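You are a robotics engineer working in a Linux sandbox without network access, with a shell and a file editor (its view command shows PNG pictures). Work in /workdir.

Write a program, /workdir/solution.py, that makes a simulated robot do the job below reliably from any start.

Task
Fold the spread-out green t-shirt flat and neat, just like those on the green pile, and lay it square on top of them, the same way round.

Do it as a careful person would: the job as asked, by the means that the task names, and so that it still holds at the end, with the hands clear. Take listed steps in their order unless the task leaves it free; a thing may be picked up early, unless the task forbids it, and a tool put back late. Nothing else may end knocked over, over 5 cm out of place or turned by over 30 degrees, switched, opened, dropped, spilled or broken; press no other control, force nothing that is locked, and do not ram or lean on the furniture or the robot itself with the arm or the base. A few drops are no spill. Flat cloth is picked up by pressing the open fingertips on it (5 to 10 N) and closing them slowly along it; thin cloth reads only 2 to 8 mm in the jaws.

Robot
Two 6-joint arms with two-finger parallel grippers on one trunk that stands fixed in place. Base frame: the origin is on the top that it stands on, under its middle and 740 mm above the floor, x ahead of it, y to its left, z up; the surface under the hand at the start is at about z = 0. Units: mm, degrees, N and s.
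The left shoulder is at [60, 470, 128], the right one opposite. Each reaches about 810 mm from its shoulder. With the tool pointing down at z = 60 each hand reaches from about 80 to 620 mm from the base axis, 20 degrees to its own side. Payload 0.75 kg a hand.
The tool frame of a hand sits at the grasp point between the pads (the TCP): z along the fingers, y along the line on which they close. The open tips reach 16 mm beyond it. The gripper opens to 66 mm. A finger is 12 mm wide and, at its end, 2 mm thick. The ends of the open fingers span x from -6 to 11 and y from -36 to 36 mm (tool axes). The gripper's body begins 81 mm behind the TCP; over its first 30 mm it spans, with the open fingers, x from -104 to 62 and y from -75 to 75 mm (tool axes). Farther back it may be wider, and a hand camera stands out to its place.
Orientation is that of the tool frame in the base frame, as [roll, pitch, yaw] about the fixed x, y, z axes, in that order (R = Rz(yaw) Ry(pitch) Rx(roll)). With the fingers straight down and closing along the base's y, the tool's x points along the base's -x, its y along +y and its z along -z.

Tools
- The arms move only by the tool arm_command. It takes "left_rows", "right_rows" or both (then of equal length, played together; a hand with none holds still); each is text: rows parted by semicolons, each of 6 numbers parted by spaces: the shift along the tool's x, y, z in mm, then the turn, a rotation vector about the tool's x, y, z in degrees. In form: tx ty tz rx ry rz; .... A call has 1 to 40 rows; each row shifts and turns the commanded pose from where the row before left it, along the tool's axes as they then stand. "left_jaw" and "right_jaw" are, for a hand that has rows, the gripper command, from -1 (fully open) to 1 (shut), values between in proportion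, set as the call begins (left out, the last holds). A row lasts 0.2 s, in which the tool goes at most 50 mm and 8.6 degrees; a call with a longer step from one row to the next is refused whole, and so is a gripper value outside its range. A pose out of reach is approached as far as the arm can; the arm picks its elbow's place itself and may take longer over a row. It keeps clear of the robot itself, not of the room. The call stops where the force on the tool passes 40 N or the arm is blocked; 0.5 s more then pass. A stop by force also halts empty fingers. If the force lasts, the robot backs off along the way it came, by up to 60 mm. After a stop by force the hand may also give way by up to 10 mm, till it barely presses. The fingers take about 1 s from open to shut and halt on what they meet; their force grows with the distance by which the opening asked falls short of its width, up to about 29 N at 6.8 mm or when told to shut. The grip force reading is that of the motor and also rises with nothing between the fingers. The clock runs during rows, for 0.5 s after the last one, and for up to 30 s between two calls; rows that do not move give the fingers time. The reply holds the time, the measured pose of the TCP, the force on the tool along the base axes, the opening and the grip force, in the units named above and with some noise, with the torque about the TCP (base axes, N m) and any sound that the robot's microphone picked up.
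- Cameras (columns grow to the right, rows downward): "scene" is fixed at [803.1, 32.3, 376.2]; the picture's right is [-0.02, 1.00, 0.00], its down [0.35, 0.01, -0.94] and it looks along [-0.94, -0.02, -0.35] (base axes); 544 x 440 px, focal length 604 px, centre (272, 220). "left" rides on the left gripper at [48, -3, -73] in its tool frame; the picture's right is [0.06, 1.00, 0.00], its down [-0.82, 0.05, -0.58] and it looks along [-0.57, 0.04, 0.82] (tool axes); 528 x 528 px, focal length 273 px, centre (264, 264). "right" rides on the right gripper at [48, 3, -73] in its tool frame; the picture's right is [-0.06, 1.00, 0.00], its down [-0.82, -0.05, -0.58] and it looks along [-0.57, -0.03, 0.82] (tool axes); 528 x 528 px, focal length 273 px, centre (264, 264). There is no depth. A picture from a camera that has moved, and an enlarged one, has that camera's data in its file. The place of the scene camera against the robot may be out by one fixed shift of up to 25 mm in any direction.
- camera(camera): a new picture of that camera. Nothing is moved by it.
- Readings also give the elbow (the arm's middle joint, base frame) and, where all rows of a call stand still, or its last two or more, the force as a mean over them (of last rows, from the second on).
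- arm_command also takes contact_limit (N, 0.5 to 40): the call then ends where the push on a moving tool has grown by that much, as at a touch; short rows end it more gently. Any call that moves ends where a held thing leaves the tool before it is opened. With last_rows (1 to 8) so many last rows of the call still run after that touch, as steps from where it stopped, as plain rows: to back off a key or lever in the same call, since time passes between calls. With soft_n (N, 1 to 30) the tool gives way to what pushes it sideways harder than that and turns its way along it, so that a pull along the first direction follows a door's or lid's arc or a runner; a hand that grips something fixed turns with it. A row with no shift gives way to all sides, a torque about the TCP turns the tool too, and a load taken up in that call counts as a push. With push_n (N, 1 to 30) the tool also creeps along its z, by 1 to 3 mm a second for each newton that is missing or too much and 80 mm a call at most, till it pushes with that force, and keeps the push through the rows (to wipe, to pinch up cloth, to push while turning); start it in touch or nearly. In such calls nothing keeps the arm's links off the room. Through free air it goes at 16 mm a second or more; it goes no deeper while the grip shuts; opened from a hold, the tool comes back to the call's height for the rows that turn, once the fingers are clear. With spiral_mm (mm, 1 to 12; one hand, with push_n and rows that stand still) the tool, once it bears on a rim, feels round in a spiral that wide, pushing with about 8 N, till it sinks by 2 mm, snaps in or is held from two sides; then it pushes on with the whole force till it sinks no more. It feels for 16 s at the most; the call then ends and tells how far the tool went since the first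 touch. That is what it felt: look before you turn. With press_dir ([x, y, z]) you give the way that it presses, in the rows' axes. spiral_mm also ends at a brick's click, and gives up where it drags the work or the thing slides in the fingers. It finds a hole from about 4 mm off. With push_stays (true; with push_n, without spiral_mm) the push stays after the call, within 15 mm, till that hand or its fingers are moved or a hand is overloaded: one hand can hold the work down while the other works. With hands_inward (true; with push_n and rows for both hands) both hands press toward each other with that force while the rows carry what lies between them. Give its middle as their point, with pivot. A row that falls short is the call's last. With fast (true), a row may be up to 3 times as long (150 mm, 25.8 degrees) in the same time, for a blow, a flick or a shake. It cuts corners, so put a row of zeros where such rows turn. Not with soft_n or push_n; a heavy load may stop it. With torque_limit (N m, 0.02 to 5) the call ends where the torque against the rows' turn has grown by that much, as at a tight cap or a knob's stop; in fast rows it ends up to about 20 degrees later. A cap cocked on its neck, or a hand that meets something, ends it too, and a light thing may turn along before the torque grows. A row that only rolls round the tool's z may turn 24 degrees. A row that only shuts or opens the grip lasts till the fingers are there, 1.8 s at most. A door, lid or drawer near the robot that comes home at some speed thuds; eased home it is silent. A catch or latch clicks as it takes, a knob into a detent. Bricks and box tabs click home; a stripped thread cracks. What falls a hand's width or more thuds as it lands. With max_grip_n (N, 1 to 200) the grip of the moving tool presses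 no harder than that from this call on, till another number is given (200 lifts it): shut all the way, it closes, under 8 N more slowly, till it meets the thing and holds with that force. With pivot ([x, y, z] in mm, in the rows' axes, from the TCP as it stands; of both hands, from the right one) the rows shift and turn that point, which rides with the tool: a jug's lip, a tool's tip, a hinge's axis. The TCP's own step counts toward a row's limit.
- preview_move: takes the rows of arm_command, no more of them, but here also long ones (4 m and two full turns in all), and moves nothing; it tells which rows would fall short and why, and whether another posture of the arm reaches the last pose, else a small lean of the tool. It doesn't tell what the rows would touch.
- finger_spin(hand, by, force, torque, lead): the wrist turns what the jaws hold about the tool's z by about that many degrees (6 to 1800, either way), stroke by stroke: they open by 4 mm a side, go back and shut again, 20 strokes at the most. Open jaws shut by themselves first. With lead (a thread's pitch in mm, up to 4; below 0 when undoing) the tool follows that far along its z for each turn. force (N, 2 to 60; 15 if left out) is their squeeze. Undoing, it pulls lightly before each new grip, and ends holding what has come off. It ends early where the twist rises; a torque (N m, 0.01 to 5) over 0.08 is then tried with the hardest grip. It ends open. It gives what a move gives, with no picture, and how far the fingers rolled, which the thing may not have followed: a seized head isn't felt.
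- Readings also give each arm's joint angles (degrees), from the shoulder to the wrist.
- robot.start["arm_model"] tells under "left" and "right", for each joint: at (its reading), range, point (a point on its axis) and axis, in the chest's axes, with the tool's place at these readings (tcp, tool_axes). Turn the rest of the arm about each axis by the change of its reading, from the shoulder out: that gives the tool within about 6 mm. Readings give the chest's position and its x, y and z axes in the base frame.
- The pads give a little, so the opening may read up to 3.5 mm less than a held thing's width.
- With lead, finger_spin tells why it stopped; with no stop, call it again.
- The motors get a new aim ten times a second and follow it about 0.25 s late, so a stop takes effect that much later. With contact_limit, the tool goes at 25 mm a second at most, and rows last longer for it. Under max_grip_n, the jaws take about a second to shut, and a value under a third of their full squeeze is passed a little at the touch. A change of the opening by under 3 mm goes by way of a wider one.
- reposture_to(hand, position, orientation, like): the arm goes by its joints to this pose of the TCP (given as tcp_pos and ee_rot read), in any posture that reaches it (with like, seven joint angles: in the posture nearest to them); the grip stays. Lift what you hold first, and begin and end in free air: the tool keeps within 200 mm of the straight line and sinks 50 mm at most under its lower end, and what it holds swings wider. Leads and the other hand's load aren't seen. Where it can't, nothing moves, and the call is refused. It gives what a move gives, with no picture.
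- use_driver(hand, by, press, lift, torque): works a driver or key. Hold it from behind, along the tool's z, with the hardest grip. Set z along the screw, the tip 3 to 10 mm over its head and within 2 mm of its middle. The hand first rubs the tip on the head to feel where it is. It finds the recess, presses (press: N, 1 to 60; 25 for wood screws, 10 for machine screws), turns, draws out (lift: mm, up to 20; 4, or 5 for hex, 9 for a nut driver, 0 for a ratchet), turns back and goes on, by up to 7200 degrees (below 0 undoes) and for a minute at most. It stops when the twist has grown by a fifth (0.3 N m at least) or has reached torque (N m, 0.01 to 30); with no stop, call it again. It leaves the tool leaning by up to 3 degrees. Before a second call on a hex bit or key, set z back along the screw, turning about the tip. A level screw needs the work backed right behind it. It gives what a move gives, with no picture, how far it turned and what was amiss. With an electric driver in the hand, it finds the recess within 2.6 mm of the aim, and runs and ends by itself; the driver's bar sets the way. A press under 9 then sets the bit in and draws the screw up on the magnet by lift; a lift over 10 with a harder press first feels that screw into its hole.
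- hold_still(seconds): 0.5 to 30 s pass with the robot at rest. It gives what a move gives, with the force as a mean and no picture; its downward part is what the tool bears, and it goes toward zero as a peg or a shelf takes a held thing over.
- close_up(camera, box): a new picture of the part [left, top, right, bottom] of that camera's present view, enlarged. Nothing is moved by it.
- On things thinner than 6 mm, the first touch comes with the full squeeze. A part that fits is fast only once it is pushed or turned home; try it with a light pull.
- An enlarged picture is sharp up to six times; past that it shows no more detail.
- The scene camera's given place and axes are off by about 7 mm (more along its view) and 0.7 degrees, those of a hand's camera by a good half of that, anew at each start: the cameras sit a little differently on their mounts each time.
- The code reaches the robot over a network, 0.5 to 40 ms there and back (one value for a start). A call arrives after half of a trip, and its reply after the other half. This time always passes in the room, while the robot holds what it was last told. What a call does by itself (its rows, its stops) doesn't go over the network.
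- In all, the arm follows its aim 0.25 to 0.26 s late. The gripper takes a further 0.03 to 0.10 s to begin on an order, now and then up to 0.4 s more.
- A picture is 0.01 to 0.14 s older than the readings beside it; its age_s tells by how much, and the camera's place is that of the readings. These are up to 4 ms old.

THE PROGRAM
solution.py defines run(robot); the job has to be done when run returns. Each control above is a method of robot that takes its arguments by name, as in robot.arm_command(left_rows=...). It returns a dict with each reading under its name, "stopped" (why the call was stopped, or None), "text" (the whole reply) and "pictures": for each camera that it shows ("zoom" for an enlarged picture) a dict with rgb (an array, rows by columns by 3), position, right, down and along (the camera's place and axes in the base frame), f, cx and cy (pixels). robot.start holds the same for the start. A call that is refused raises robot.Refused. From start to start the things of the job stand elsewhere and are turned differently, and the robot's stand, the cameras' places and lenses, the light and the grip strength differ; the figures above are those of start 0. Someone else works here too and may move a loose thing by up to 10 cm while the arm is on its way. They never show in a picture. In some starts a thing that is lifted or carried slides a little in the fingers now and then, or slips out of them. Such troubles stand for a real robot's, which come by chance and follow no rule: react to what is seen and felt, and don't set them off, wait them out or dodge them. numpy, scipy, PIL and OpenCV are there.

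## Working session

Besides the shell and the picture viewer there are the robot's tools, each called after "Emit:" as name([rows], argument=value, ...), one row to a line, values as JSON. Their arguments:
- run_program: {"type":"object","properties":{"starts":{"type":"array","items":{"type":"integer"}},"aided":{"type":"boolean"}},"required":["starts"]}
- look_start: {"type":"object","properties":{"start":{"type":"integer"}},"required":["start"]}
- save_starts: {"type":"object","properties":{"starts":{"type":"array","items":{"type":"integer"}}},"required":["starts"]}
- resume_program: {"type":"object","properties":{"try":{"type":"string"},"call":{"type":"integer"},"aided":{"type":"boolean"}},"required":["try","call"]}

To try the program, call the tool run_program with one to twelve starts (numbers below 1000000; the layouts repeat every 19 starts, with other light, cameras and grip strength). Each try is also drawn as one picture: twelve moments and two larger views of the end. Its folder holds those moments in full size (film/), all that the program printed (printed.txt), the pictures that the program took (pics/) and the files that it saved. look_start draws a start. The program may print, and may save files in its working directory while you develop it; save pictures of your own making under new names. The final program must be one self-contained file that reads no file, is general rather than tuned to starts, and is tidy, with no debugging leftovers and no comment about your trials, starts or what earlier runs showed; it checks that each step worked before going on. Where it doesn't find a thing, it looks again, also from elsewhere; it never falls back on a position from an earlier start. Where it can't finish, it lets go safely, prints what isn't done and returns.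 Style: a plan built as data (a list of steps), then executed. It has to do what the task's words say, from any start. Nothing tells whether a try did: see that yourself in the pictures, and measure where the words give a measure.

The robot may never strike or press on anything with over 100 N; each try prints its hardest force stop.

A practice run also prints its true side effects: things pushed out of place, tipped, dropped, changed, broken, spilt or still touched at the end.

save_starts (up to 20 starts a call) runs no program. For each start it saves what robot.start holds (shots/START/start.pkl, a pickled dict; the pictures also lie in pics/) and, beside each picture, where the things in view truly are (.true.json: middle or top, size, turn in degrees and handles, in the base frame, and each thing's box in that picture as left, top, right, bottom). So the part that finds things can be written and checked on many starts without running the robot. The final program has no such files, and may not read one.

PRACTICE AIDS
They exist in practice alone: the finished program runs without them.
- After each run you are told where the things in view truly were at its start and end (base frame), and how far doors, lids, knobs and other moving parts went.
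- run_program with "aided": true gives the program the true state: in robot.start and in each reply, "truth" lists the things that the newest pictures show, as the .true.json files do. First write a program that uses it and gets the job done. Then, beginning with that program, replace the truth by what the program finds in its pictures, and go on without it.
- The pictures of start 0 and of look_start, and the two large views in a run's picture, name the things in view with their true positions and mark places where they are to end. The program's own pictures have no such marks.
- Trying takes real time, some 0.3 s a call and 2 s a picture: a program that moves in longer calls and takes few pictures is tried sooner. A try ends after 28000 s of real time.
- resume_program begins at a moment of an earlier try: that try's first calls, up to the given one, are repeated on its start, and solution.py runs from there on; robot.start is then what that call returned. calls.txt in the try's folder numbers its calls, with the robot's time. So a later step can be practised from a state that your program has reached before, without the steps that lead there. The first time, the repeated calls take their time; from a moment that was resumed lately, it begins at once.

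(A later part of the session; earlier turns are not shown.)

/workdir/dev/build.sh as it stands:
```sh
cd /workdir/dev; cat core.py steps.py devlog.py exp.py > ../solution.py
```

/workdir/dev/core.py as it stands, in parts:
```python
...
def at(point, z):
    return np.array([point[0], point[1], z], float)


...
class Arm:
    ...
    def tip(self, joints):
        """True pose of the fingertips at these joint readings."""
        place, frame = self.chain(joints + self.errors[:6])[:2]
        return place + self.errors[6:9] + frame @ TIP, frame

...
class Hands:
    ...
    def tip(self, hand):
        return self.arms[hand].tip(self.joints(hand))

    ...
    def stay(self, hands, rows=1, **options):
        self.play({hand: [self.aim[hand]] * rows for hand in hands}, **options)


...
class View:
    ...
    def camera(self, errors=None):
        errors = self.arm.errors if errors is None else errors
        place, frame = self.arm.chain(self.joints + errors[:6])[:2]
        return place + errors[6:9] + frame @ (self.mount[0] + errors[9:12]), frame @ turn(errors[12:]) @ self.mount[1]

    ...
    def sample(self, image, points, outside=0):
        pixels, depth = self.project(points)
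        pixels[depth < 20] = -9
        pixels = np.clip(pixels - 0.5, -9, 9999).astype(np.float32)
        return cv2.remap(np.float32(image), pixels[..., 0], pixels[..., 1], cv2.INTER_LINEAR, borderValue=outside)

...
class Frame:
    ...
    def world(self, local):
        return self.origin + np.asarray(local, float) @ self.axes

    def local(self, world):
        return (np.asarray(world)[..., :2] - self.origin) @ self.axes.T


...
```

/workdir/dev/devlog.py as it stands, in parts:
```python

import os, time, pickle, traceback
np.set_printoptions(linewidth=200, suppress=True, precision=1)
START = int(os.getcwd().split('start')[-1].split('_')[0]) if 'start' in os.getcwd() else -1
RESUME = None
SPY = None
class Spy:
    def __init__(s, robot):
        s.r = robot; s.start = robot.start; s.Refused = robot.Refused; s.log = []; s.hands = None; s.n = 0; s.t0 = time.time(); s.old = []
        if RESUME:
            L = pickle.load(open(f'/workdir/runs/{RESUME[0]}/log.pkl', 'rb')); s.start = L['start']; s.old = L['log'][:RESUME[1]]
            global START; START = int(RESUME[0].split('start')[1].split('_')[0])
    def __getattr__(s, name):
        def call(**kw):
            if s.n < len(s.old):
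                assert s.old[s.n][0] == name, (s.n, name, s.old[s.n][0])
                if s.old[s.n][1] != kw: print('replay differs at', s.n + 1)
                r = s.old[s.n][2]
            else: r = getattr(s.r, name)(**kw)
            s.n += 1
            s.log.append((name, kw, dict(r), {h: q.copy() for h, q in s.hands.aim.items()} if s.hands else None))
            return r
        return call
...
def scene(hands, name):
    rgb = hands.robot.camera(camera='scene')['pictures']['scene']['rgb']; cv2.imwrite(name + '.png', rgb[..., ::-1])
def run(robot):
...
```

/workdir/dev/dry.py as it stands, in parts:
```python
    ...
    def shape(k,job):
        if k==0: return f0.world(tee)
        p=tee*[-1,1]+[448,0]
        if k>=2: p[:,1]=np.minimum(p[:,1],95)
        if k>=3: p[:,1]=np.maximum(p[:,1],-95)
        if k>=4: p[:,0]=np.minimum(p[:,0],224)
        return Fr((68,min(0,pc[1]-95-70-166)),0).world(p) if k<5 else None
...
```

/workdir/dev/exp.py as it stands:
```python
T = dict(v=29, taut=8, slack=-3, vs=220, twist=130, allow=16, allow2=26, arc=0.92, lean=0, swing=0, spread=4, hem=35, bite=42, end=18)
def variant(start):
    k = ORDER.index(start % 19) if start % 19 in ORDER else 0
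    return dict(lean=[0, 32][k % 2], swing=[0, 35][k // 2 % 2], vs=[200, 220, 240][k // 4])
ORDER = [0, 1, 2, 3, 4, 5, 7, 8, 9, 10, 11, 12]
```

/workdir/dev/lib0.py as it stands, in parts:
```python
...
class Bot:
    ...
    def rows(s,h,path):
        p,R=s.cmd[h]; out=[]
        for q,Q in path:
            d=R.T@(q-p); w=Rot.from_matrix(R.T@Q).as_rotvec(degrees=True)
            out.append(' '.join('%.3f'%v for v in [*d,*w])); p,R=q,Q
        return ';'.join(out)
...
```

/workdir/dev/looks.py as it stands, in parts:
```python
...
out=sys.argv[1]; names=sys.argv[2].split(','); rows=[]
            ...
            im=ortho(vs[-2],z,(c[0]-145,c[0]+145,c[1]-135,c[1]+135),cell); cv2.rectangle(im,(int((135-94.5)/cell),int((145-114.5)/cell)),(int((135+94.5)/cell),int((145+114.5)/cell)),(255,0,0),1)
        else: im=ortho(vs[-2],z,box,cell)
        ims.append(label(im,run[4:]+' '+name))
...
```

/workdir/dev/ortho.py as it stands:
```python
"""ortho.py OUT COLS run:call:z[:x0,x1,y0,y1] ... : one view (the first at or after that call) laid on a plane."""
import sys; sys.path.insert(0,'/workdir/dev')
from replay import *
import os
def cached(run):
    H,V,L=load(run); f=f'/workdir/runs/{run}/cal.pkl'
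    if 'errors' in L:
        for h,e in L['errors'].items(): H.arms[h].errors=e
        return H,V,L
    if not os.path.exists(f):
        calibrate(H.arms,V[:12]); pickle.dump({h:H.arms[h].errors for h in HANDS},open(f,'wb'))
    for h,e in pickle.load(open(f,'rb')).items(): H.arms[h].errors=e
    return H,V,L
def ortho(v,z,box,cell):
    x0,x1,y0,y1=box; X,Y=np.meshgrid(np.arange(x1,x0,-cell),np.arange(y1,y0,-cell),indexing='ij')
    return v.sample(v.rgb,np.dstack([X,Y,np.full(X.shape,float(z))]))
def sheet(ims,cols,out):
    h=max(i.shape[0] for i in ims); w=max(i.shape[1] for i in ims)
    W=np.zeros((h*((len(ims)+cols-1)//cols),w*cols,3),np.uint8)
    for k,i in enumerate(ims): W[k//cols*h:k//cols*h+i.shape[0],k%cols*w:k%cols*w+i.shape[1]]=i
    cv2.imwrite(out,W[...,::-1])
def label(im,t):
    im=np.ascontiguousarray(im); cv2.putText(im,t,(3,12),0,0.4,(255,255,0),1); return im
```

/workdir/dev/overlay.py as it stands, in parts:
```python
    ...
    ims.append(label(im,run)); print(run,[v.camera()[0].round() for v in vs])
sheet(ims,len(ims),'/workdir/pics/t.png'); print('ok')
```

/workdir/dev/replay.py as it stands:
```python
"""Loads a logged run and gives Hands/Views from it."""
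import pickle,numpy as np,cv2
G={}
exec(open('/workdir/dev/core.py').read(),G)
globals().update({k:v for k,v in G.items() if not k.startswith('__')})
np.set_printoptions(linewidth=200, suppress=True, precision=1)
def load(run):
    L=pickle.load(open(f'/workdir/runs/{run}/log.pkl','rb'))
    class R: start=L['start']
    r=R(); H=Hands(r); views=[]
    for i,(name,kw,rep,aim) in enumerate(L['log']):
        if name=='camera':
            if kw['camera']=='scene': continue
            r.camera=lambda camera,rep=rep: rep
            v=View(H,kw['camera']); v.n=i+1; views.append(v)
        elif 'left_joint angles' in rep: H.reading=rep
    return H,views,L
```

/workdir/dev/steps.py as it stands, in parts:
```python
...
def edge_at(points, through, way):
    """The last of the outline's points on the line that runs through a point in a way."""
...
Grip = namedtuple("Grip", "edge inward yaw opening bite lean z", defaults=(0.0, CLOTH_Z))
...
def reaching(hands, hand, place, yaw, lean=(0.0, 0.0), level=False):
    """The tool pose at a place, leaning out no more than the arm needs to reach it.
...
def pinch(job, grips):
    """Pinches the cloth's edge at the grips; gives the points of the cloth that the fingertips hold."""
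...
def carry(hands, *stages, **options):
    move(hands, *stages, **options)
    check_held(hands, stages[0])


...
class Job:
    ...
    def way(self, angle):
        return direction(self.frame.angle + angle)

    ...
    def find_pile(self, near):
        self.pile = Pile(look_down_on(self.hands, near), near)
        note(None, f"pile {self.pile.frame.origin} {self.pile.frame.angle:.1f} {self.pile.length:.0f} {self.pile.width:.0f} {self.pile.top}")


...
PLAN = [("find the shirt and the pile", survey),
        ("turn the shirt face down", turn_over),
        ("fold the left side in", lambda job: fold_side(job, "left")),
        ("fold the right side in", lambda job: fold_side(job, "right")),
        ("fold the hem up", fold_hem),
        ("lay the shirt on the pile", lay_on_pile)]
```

```bash
cd /workdir; cat > dev/stat.py <<'EOF'
import sys,re,glob
for d in sorted(glob.glob(f'/workdir/runs/{sys.argv[1]}_start*'),key=lambda d:int(d.split('start')[1].split('_')[0])):
    N=open(d+'/notes.txt').read(); f=lambda p: re.findall(p,N)
    print('==',d.split('start')[1],f(r'T \{(.*)\}')[0].replace("'",''),'| tops',*f(r'TRUE top (\d+)'),'| size',*f(r'face down.*size \[(.*?)\]'),'|',*f(r'END (.*)'),*f(r'TROUBLE (.*?) t='))
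    for k in sys.argv[2:]:
        for x in f(r'\] ('+k+r'.*)'): print('    ',x[:170].replace(', ',' '))
EOF
python3 dev/stat.py 013 slid bundle | grep -v '^ *slid.*2[0-9][0-9] '; sed -i 's/else: im=ortho(vs\[-2\],z,box,cell)/else: im=merged(vs[-4:],z,box,cell)/' dev/looks.py; cat >> dev/ortho.py <<'EOF'
def merged(vs,z,box,cell):
    x0,x1,y0,y1=box; X,Y=np.meshgrid(np.arange(x1,x0,-cell),np.arange(y1,y0,-cell),indexing='ij'); P=np.dstack([X,Y,np.full(X.shape,float(z))])
    best=np.zeros(X.shape); out=np.zeros(X.shape+(3,),np.uint8); ref=None
    for v in vs:
        o=P-v.camera()[0]; w=o[...,2]**2/(o*o).sum(-1)*(1.001-(v.sample(v.hidden,P,1)>0))*(1.25 if v.arm.hand=='left' and y1<150 else 1)
        im=np.clip(v.sample(v.rgb,P)*(np.array([55,125,75])/np.median(v.rgb[v.cloth],0)),0,255); out[w>best]=im[w>best]; best=np.maximum(w,best)
    return out
EOF
python3 dev/looks.py a side0,side1 013_start{0,1,2,3,4,7,8,9,10,11,12}
```

```text
== 0 lean: 0, swing: 0, vs: 200 | tops 24 32 35 37 112 | size 443.9 468.1 | height 46.0 print shift [-13.3 -4.9] 
     slid [0.2 -10.3] 0.5 edges [[73 77 79 82 84 87 86 84] [86 85 86 82 88 92 94 94]] 
     bundle u 11 232 edges [[89 87 84 83 84 84 84 83 83] [92 93 91 90 90 89 88 88 86]] 
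== 1 lean: 32, swing: 0, vs: 200 | tops 19 44 55 41 118 | size 441.7 482.8 | height 44.0 print shift [-12.5 -7.3] 
     slid [-3.1 -1.6] -1.1 edges [[63 64 67 71 76 78 81 80] [82 77 77 75 83 87 92 97]] 
     bundle u 2 221 edges [[86 83 82 81 81 80 79 76 75] [94 92 91 89 87 87 85 83 81]] 
== 2 lean: 0, swing: 35, vs: 200 | tops 23 40 43 40 110 | size 438.5 458.9 | height 39.0 print shift [-18.1 10.3] 
     slid [-4.1 -10.5] 0.2 edges [[78 90 92 94 99 100 101 100] [75 79 83 84 89 92 94 94]] 
     bundle u 8 219 edges [[96 95 93 95 95 95 94 93 94] [96 94 94 93 93 91 90 89 89]] 
== 3 lean: 32, swing: 35, vs: 200 | tops 20 29 29 33 112 | size 440.7 475.5 | height 37.0 print shift [-14.5 15. ] 
     slid [-3.3 -10.6] 0.4 edges [[75 80 81 84 89 91 92 92] [73 79 82 85 90 93 93 88]] 
     bundle u 9 226 edges [[89 90 89 89 88 89 89 89 89] [94 95 94 95 92 91 89 88 85]] 
== 4 lean: 0, swing: 0, vs: 220 | tops 20 43 51 37 118 | size 451.1 498.  | height 45.0 print shift [-9.4 -6.2] 
     slid [0. -1.6] -1.2 edges [[75 77 78 80 84 86 88 92] [87 91 92 93 93 94 93 89]] 
     bundle u 12 232 edges [[85 86 84 85 85 84 81 80 80] [99 99 96 94 94 95 95 96 96]] 
== 5 lean: 32, swing: 0, vs: 220 | tops 20 | size 441.2 485.3 | the shirt has been moved
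== 7 lean: 0, swing: 35, vs: 220 | tops 19 33 39 41 113 | size 441.6 472.8 | height 41.0 print shift [-11.6 0.1] 
     slid [-4.2 -17.3] 1.6 edges [[68 72 76 80 86 91 94 79] [69 83 92 95 102 104 105 104]] 
     bundle u 11 231 edges [[102 103 101 96 95 93 89 87 85] [94 101 102 101 102 101 101 101 101]] 
== 8 lean: 32, swing: 35, vs: 220 | tops 18 30 32 35 122 | size 443.4 496.6 | height 44.0 print shift [-5.9 4.8] 
     slid [-2. -12.2] 0.3 edges [[75 81 82 86 91 93 97 97] [76 83 86 89 92 94 98 95]] 
     bundle u 8 225 edges [[92 90 90 91 91 91 91 89 88] [94 99 98 98 96 95 94 92 91]] 
== 9 lean: 0, swing: 0, vs: 240 | tops 22 26 36 42 118 | size 437.3 495.2 | height 47.0 print shift [-17.1 8.5] 
     slid [0.3 -8.5] -0.3 edges [[78 82 77 82 87 95 98 99] [72 84 83 84 85 86 88 84]] 
     bundle u 10 233 edges [[78 92 90 89 89 89 88 88 90] [76 87 87 86 85 85 85 83 83]] 
== 10 lean: 32, swing: 0, vs: 240 | tops 21 27 38 37 116 | size 442.3 469.  | height 57.0 print shift [20.1 2.9] 
     slid [-3.9 -12.5] 0.6 edges [[88 89 88 91 92 91 92 88] [77 82 86 89 91 94 94 93]] 
     bundle u 12 236 edges [[96 98 95 95 93 93 94 92 91] [91 89 89 90 90 90 90 91 91]] 
== 11 lean: 0, swing: 35, vs: 240 | tops 22 31 34 35 127 | size 438.8 454.7 | height 41.0 print shift [5.7 8.5] 
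     slid [-4.4 -0.9] -1.1 edges [[70 82 87 90 95 95 93 93] [84 87 89 91 91 93 94 93]] 
     bundle u 14 229 edges [[88 90 90 90 91 91 91 93 93] [90 90 92 92 92 92 92 92 91]] 
== 12 lean: 32, swing: 35, vs: 240 | tops 24 36 34 48 108 | size 434.8 491.9 | height 45.0 print shift [-11.2 15.6] 
     slid [0.6 -11.3] 0.5 edges [[91 98 96 100 102 101 98 95] [85 90 88 90 92 94 91 88]] 
     bundle u 12 223 edges [[95 98 100 101 101 99 99 100 100] [83 92 91 93 93 93 93 92 92]] 
ok
```

View /workdir/pics/a.png

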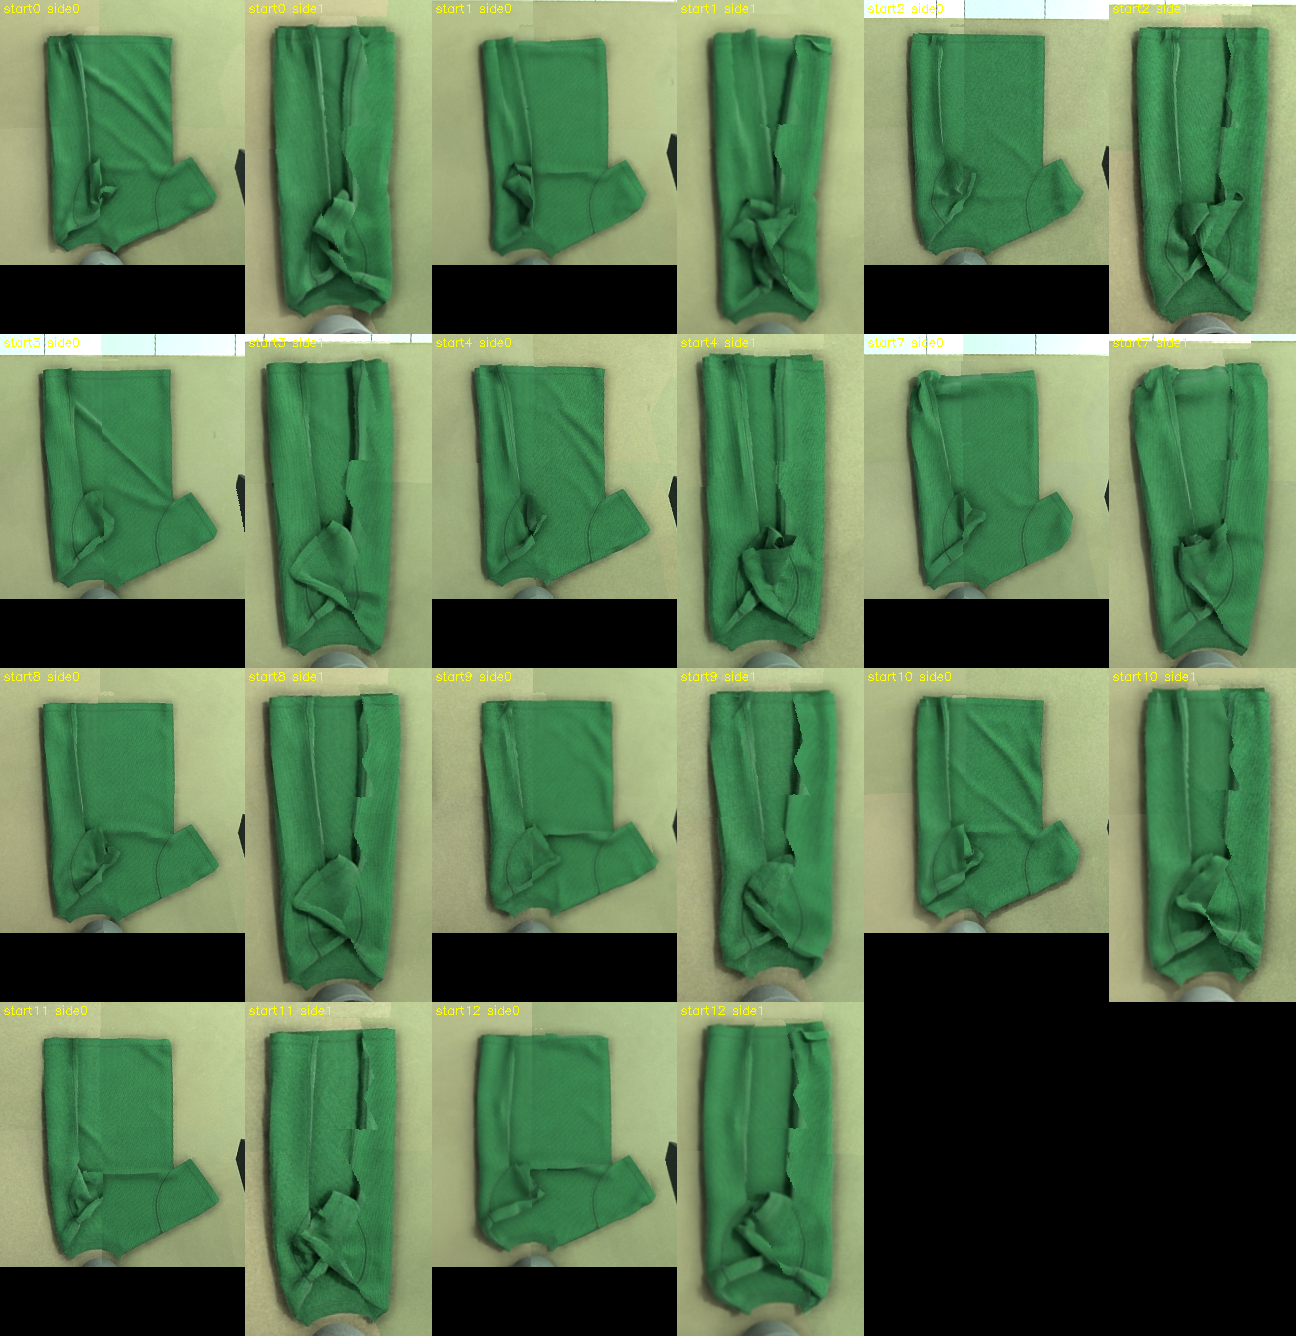

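```bash
cd /workdir; python3 dev/looks.py b bundle,end 013_start{0,1,2,3,4,7,8,9,10,11,12}
```

```text
ok
```

View /workdir/pics/b.png

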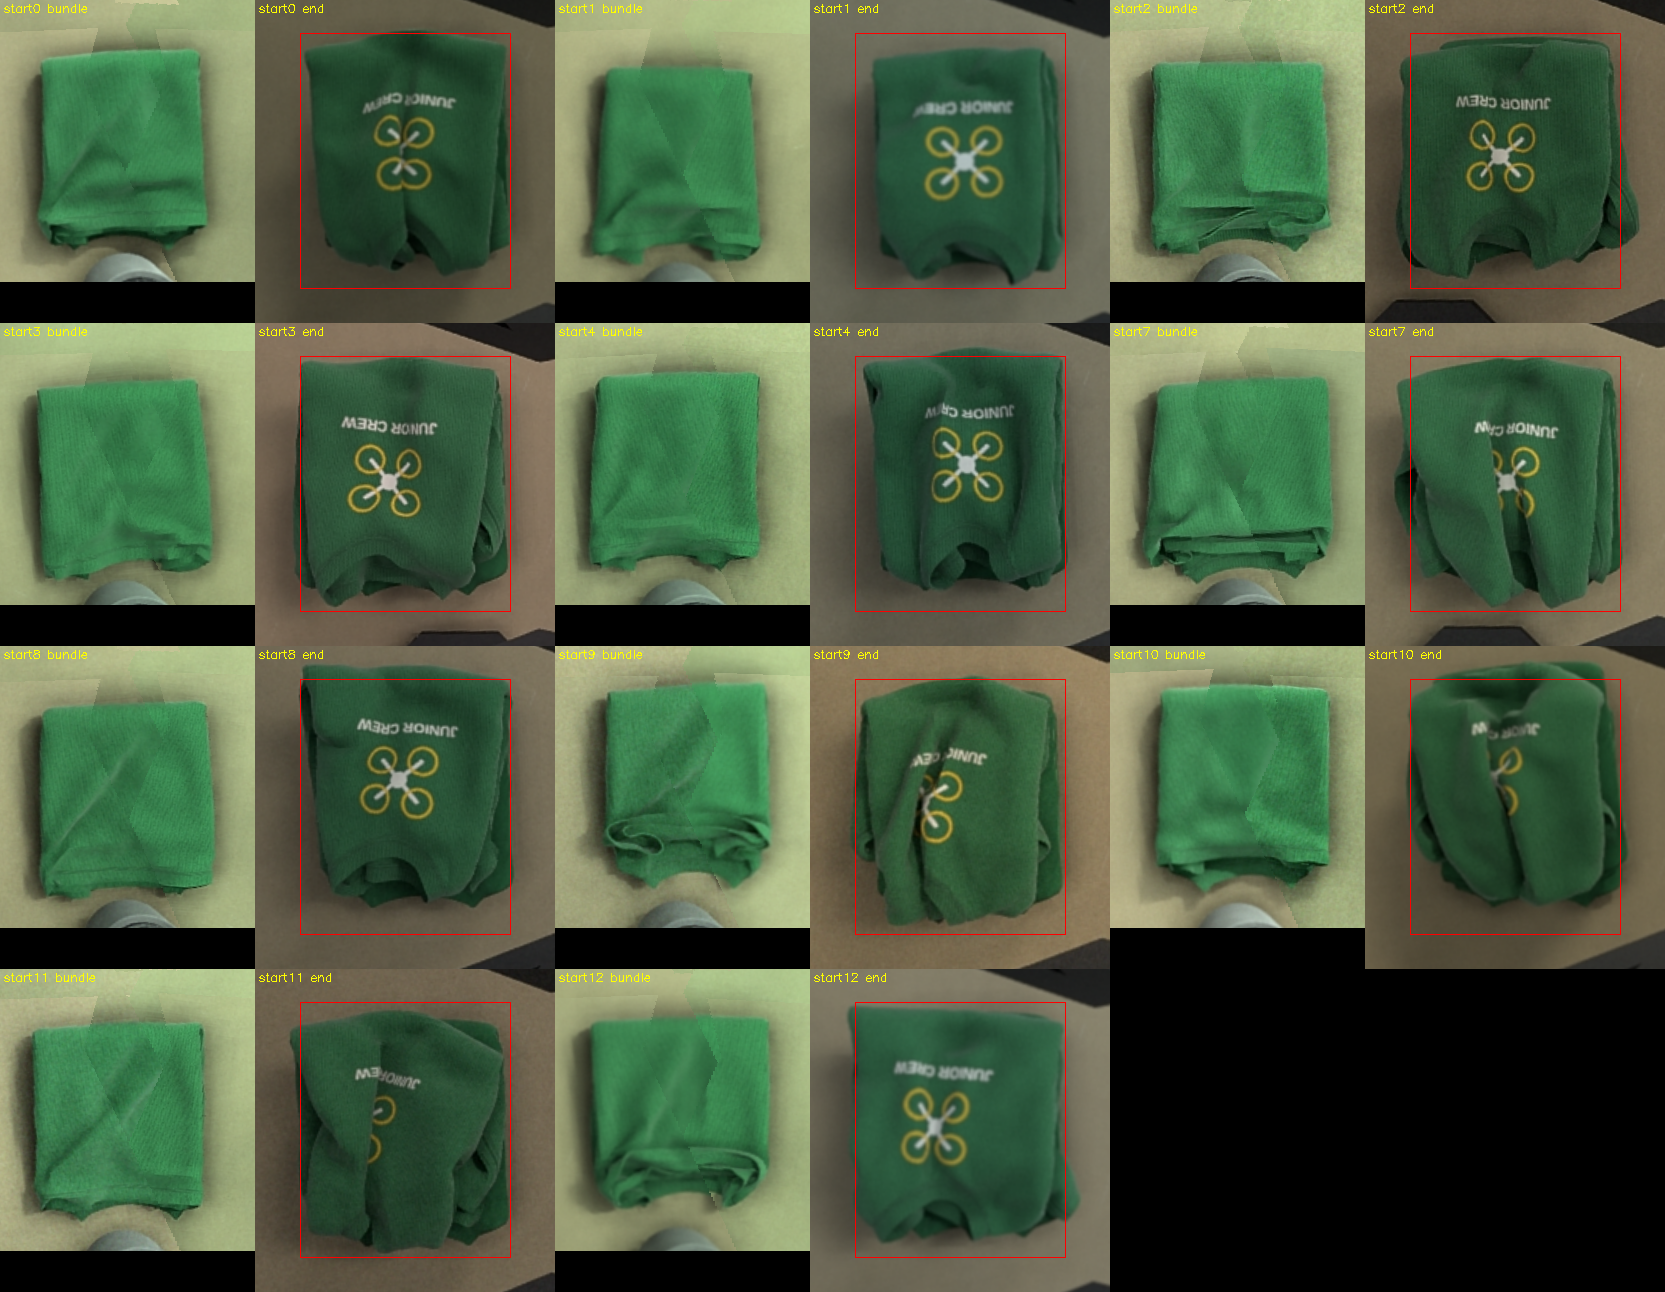

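```bash
cd /workdir; ls runs/013_start3/film; for s in 0 1 2 3 4 7 8 9 10 11 12; do echo "$s $(grep -E 'shut' runs/013_start$s/notes.txt | tail -1 | sed 's/.*| l/l/; s/| r.*//' | cut -c1-70) // $(grep -E 'shut' runs/013_start$s/notes.txt | tail -1 | grep -o '| l.*| r' | cut -c1-75) // $(grep laid runs/013_start$s/notes.txt | grep -o '| l.*| r')"; done | cut -d/ -f1,5-
```

```text
00_0s.png
01_12s.png
02_34s.png
03_48s.png
04_64s.png
05_81s.png
06_95s.png
07_113s.png
08_129s.png
09_150s.png
10_179s.png
11_194s.png
0 l [275.5 7.4 6.6] aim [276.9 7.1 24.8] Fz 9.6 w 4.3  / | l [479.2 408.9 72.8] aim [483.7 411.6 78. ] Fz 0.6 w 3.6 | r
1 l [256.9 0.6 10.2] aim [256.9 1.2 25. ] Fz 9.8 w 5.1  / | l [459.6 459.5 69.2] aim [464.5 463.1 75. ] Fz 9.4 w 6.1 | r
2 l [260.9 -1.6 9.3] aim [262.1 -2.9 25. ] Fz 9.8 w 7.2  / | l [421.5 359.9 72.1] aim [424.8 360.8 77. ] Fz 7.1 w 5.3 | r
3 l [262.5 4.8 7.4] aim [268.6 4.7 25. ] Fz 11.2 w 4.6  / | l [420. 512.9 73.5] aim [426.6 507.8 78. ] Fz 1.5 w 4.3 | r
4 l [272.7 2.1 6.2] aim [281.2 4.4 25. ] Fz 8.8 w 4.8  / | l [479.4 508.9 73.8] aim [487.1 506. 76. ] Fz 0.5 w 4.2 | r
7 l [267. -0.1 4.6] aim [268.9 -5.4 25. ] Fz 12.5 w 3.7  / | l [425.3 410. 71.8] aim [431.9 405.4 77. ] Fz 3.3 w 3.7 | r
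8 l [263. 1.9 7.6] aim [270.4 1.8 25. ] Fz 7.9 w 7.5  / | l [478.6 404.5 72.9] aim [484.4 402.7 78. ] Fz 3.9 w 7.2 | r
9 l [282.2 -8.1 2.8] aim [288.7 -7.9 25. ] Fz 9.4 w 4.3  / | l [476.8 311.4 72.4] aim [482.5 313.8 76. ] Fz 1.8 w 4.0 | r
10 l [283.6 -5.9 5. ] aim [279.9 -3.3 23.8] Fz 9.5 w 3.7  / | l [475.4 411.2 68.2] aim [475.8 420.1 68. ] Fz 16.1 w 3.7 | r
11 l [263.4 5.6 5.4] aim [268.7 6.8 25. ] Fz 8.0 w 4.2  / | l [467.9 413.9 73. ] aim [471.6 414.8 77. ] Fz 3.9 w 4.2 | r
12 l [273.7 1.9 4.6] aim [281.4 3.2 24.9] Fz 10.6 w 4.3  / | l [466.1 416.2 67.1] aim [474. 420.6 68. ] Fz 12.0 w 4.9 | r
```

View /workdir/runs/013_start3/film.png

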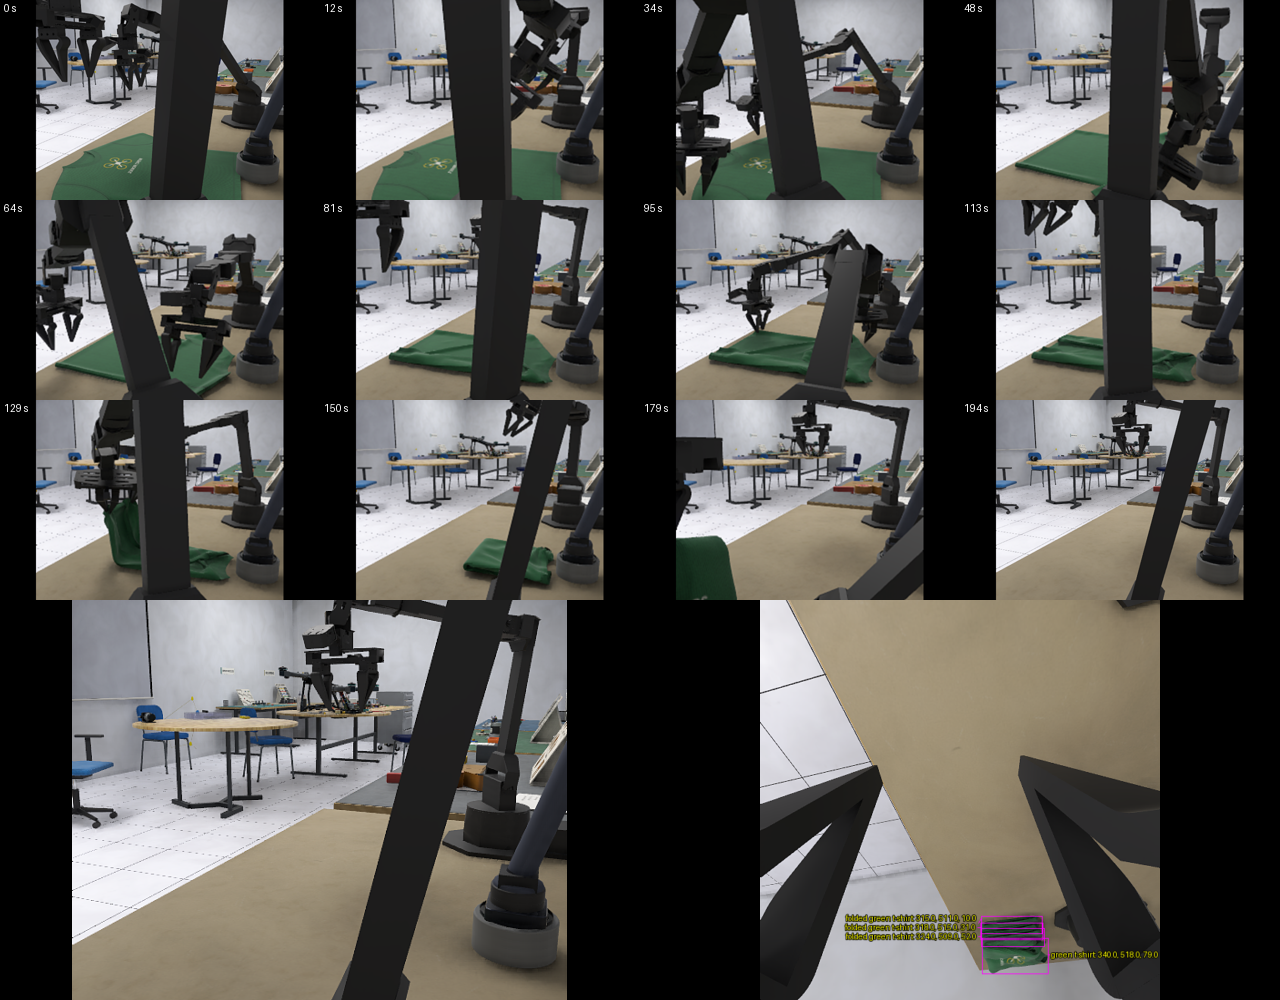

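```bash
cd /workdir; python3 - <<'EOF'
p='dev/devlog.py'; s=open(p).read()
a=s.index("        if RESUME:"); b=s.index("    def __getattr__")
s=s[:a]+'''        if robot.start.get('t', 0) > 0:
            global START
            L = pickle.load(open(f'/workdir/runs/{RESUME}_start{START}/log.pkl', 'rb')); s.start = L['start']
            n = [i for i, x in enumerate(L['log']) if x[2].get('t') == robot.start['t'] and set(x[2].get('pictures', [])) == set(robot.start.get('pictures', []))]
            s.old = L['log'][:n[-1] + 1]
'''+s[b:]
s=s.replace("RESUME = None\n","")
s=s.replace("""    rgb = hands.robot.camera(camera='scene')['pictures']['scene']['rgb']; cv2.imwrite(name + '.png', rgb[..., ::-1])""",
"""    rgb = hands.robot.camera(camera='scene')['pictures']['scene']['rgb']; cv2.imwrite('s_' + name + '.png', rgb[..., ::-1])
def shot(hands, name, hand='right'):
    rgb = hands.robot.camera(camera=hand)['pictures'][hand]['rgb']; cv2.imwrite('s_' + name + '.png', rgb[..., ::-1])""")
open(p,'w').write(s)
EOF
cat >> dev/exp.py <<'EOF'
RESUME = '013'
def lay_on_pile(job):
    hands, frame, points, hand = job.hands, job.frame, job.points(), "left"
    job.find_pile(job.pile.frame.origin)
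    length = points[:, 0].max()
    middle = np.mean([edge_at(points, (length - back, 0), (0, side))[1] for back in (30, 60, 90, 120) for side in (1, -1)])
    grip = Grip(frame.world(edge_at(points, (0, middle), (1, 0))), job.way(180), frame.angle - 90, 60, T['bite'], 0.0, 12.0)
    pinch(job, {hand: grip})
    start = frame.local(hands.tip(hand)[0])
    def over_table(back, z, lean=0):
        return {hand: reaching(hands, hand, at(frame.world(start - [back, 0]), z), grip.yaw, (lean, 0))}
    for k, (b, z) in enumerate([(15, 60), (50, 120), (80, 170), (85, 215), (90, 270)]):
        carry(hands, over_table(b, z)); scene(hands, str(k))
    carry(hands, over_table(-100, 270), over_table(-100, 270, 60)); scene(hands, '5')
    carry(hands, over_table(-100, 270, -40)); scene(hands, '6')
    hands.stay([hand], 10); scene(hands, '7')
PLAN[-1] = ('lay', lay_on_pile)
EOF
sh dev/build.sh; for s in 0 7 10 11; do grep -h "pile" runs/013_start$s/notes.txt | tail -1; done; sed -n 100,106p runs/013_start7/calls.txt | cut -c1-100
```

```text
[104] pile [382.2 408.4] 0.9 221 183 58.0 
[103] pile [330.5 406.4] 0.9 220 182 57.0 
[103] pile [376.3 411. ] 2.3 225 186 48.0 
[103] pile [373.6 411.4] 1.8 221 184 57.0 
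100 150.2 s arm_command
101 150.2 s camera
102 155.7 s arm_command
103 155.7 s camera
104 159.6 s arm_command
105 159.6 s camera
106 160.7 s arm_command
```

Emit:
resume_program(try="013_start7", call=103)

```text
start 7: the program crashed; ended at 156 s after 0 calls; force stops 0; side effects: none; picture: runs/014_start7/film.png
truly, at the start (base frame, mm): green t-shirt middle [297.0, -35.0, 2.0], its own corners (two of the hem, then the upper outer ends) [[64.0, 130.0, 2.0], [67.0, -203.0, 2.0], [414.0, -286.0, 3.0], [410.0, 218.0, 3.0]], the middle of its top edge [500.0, -33.0, 2.0], 100% lying open; folded green t-shirt middle [324.0, 409.0, 52.0], turned 90.0 degrees; folded green t-shirt middle [318.0, 415.0, 31.0], turned 91.0 degrees; folded green t-shirt middle [315.0, 411.0, 10.0], turned 89.0 degrees
truly, at the end (base frame, mm): green t-shirt middle [179.0, -3.0, 14.0], its own corners (two of the hem, then the upper outer ends) [[80.0, 85.0, 19.0], [72.0, -69.0, 20.0], [206.0, 39.0, 18.0], [193.0, -57.0, 6.0]], the middle of its top edge [63.0, -7.0, 2.0], 30% lying open; folded green t-shirt middle [324.0, 409.0, 52.0], turned 90.0 degrees; folded green t-shirt middle [318.0, 415.0, 31.0], turned 91.0 degrees; folded green t-shirt middle [315.0, 411.0, 10.0], turned 89.0 degrees
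Traceback (most recent call last):
  File "solution.py", line 933, in run
    SPY = Spy(robot); hands = SPY.hands = Hands(SPY); job = Job(hands)
  File "solution.py", line 903, in __init__
    s.old = L['log'][:n[-1] + 1]
                      ~^^^^
IndexError: list index out of range
```

Emit:
resume_program(try="013_start11", call=103)

```text
start 11: the program crashed; ended at 158 s after 0 calls; force stops 0; side effects: none; picture: runs/015_start11/film.png
truly, at the start (base frame, mm): green t-shirt middle [301.0, -2.0, 2.0], its own corners (two of the hem, then the upper outer ends) [[55.0, 141.0, 2.0], [87.0, -190.0, 2.0], [439.0, -243.0, 3.0], [391.0, 260.0, 3.0]], the middle of its top edge [503.0, 17.0, 2.0], 100% lying open; folded green t-shirt middle [374.0, 409.0, 52.0], turned 90.0 degrees; folded green t-shirt middle [368.0, 415.0, 31.0], turned 91.0 degrees; folded green t-shirt middle [365.0, 411.0, 10.0], turned 89.0 degrees
truly, at the end (base frame, mm): green t-shirt middle [188.0, 9.0, 13.0], its own corners (two of the hem, then the upper outer ends) [[79.0, 50.0, 8.0], [78.0, -43.0, 7.0], [185.0, 53.0, 25.0], [222.0, -16.0, 5.0]], the middle of its top edge [79.0, -4.0, 2.0], 28% lying open; folded green t-shirt middle [374.0, 409.0, 52.0], turned 90.0 degrees; folded green t-shirt middle [368.0, 415.0, 31.0], turned 91.0 degrees
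Traceback (most recent call last):
  File "solution.py", line 933, in run
    SPY = Spy(robot); hands = SPY.hands = Hands(SPY); job = Job(hands)
  File "solution.py", line 903, in __init__
    s.old = L['log'][:n[-1] + 1]
                      ~^^^^
IndexError: list index out of range
```

```bash
cd /workdir; python3 - <<'EOF'
p='dev/devlog.py'; s=open(p).read()
a=s.index("            n = [i for i"); b=s.index("    def __getattr__")
s=s[:a]+'''            n = re.findall(r'\\[(\\d+)\\] ' + RESUME[1], open(f'/workdir/runs/{RESUME[0]}_start{START}/notes.txt').read())
            s.old = L['log'][:int(n[-1])]
'''+s[b:]
s=s.replace("{RESUME}_start","{RESUME[0]}_start").replace("import os, time,","import os, re, time,")
open(p,'w').write(s)
EOF
sed -i "s/^RESUME = '013'/RESUME = ('013', 'pile')/" dev/exp.py; sh dev/build.sh
```

```text
(no output)
```

Emit:
resume_program(try="013_start7", call=103)

```text
start 7: the program ran to its end; ended at 185 s after 22 calls; force stops 0; side effects: ct tee is still touched; picture: runs/016_start7/film.png
truly, at the start (base frame, mm): green t-shirt middle [297.0, -35.0, 2.0], its own corners (two of the hem, then the upper outer ends) [[64.0, 130.0, 2.0], [67.0, -203.0, 2.0], [414.0, -286.0, 3.0], [410.0, 218.0, 3.0]], the middle of its top edge [500.0, -33.0, 2.0], 100% lying open; folded green t-shirt middle [324.0, 409.0, 52.0], turned 90.0 degrees; folded green t-shirt middle [318.0, 415.0, 31.0], turned 91.0 degrees; folded green t-shirt middle [315.0, 411.0, 10.0], turned 89.0 degrees
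truly, at the end (base frame, mm): green t-shirt middle [359.0, 0.0, 165.0], its own corners (two of the hem, then the upper outer ends) [[336.0, 39.0, 49.0], [363.0, -67.0, 53.0], [361.0, 28.0, 189.0], [380.0, -33.0, 167.0]], the middle of its top edge [325.0, -14.0, 59.0], 11% lying open; folded green t-shirt middle [324.0, 409.0, 52.0], turned 90.0 degrees
```

Emit:
resume_program(try="013_start11", call=103)

```text
start 11: the program ran to its end; ended at 188 s after 22 calls; force stops 0; side effects: ct tee is still touched; picture: runs/017_start11/film.png
truly, at the start (base frame, mm): green t-shirt middle [301.0, -2.0, 2.0], its own corners (two of the hem, then the upper outer ends) [[55.0, 141.0, 2.0], [87.0, -190.0, 2.0], [439.0, -243.0, 3.0], [391.0, 260.0, 3.0]], the middle of its top edge [503.0, 17.0, 2.0], 100% lying open; folded green t-shirt middle [374.0, 409.0, 52.0], turned 90.0 degrees; folded green t-shirt middle [368.0, 415.0, 31.0], turned 91.0 degrees; folded green t-shirt middle [365.0, 411.0, 10.0], turned 89.0 degrees
truly, at the end (base frame, mm): green t-shirt middle [369.0, -5.0, 167.0], its own corners (two of the hem, then the upper outer ends) [[320.0, 8.0, 32.0], [332.0, -62.0, 60.0], [377.0, 15.0, 163.0], [354.0, -18.0, 217.0]], the middle of its top edge [317.0, 2.0, 86.0], 11% lying open
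```

```bash
cd /workdir; cat > dev/shots.py <<'EOF'
"""shots.py x0,y0,x1,y1 scale run... : the s_*.png of each run in a row."""
import sys,glob,cv2,numpy as np
x0,y0,x1,y1=map(int,sys.argv[1].split(',')); k=float(sys.argv[2]); rows=[]
for r in sys.argv[3:]:
    ims=[]
    for f in sorted(glob.glob(f'/workdir/runs/{r}/s_*.png')):
        im=cv2.resize(cv2.imread(f)[y0:y1,x0:x1],None,fx=k,fy=k,interpolation=cv2.INTER_CUBIC); im=np.uint8(255*(im/255.)**0.75); cv2.putText(im,r[4:]+' '+f.split('s_')[-1][:-4],(3,12),0,0.4,(0,255,255),1); ims.append(im)
    rows.append(np.hstack(ims))
w=max(r.shape[1] for r in rows); cv2.imwrite('/workdir/pics/t.png',np.vstack([np.pad(r,((0,0),(0,w-r.shape[1]),(0,0))) for r in rows])); print('ok')
EOF
python3 dev/shots.py 130,30,390,400 0.85 016_start7 017_start11
```

```text
ok
```

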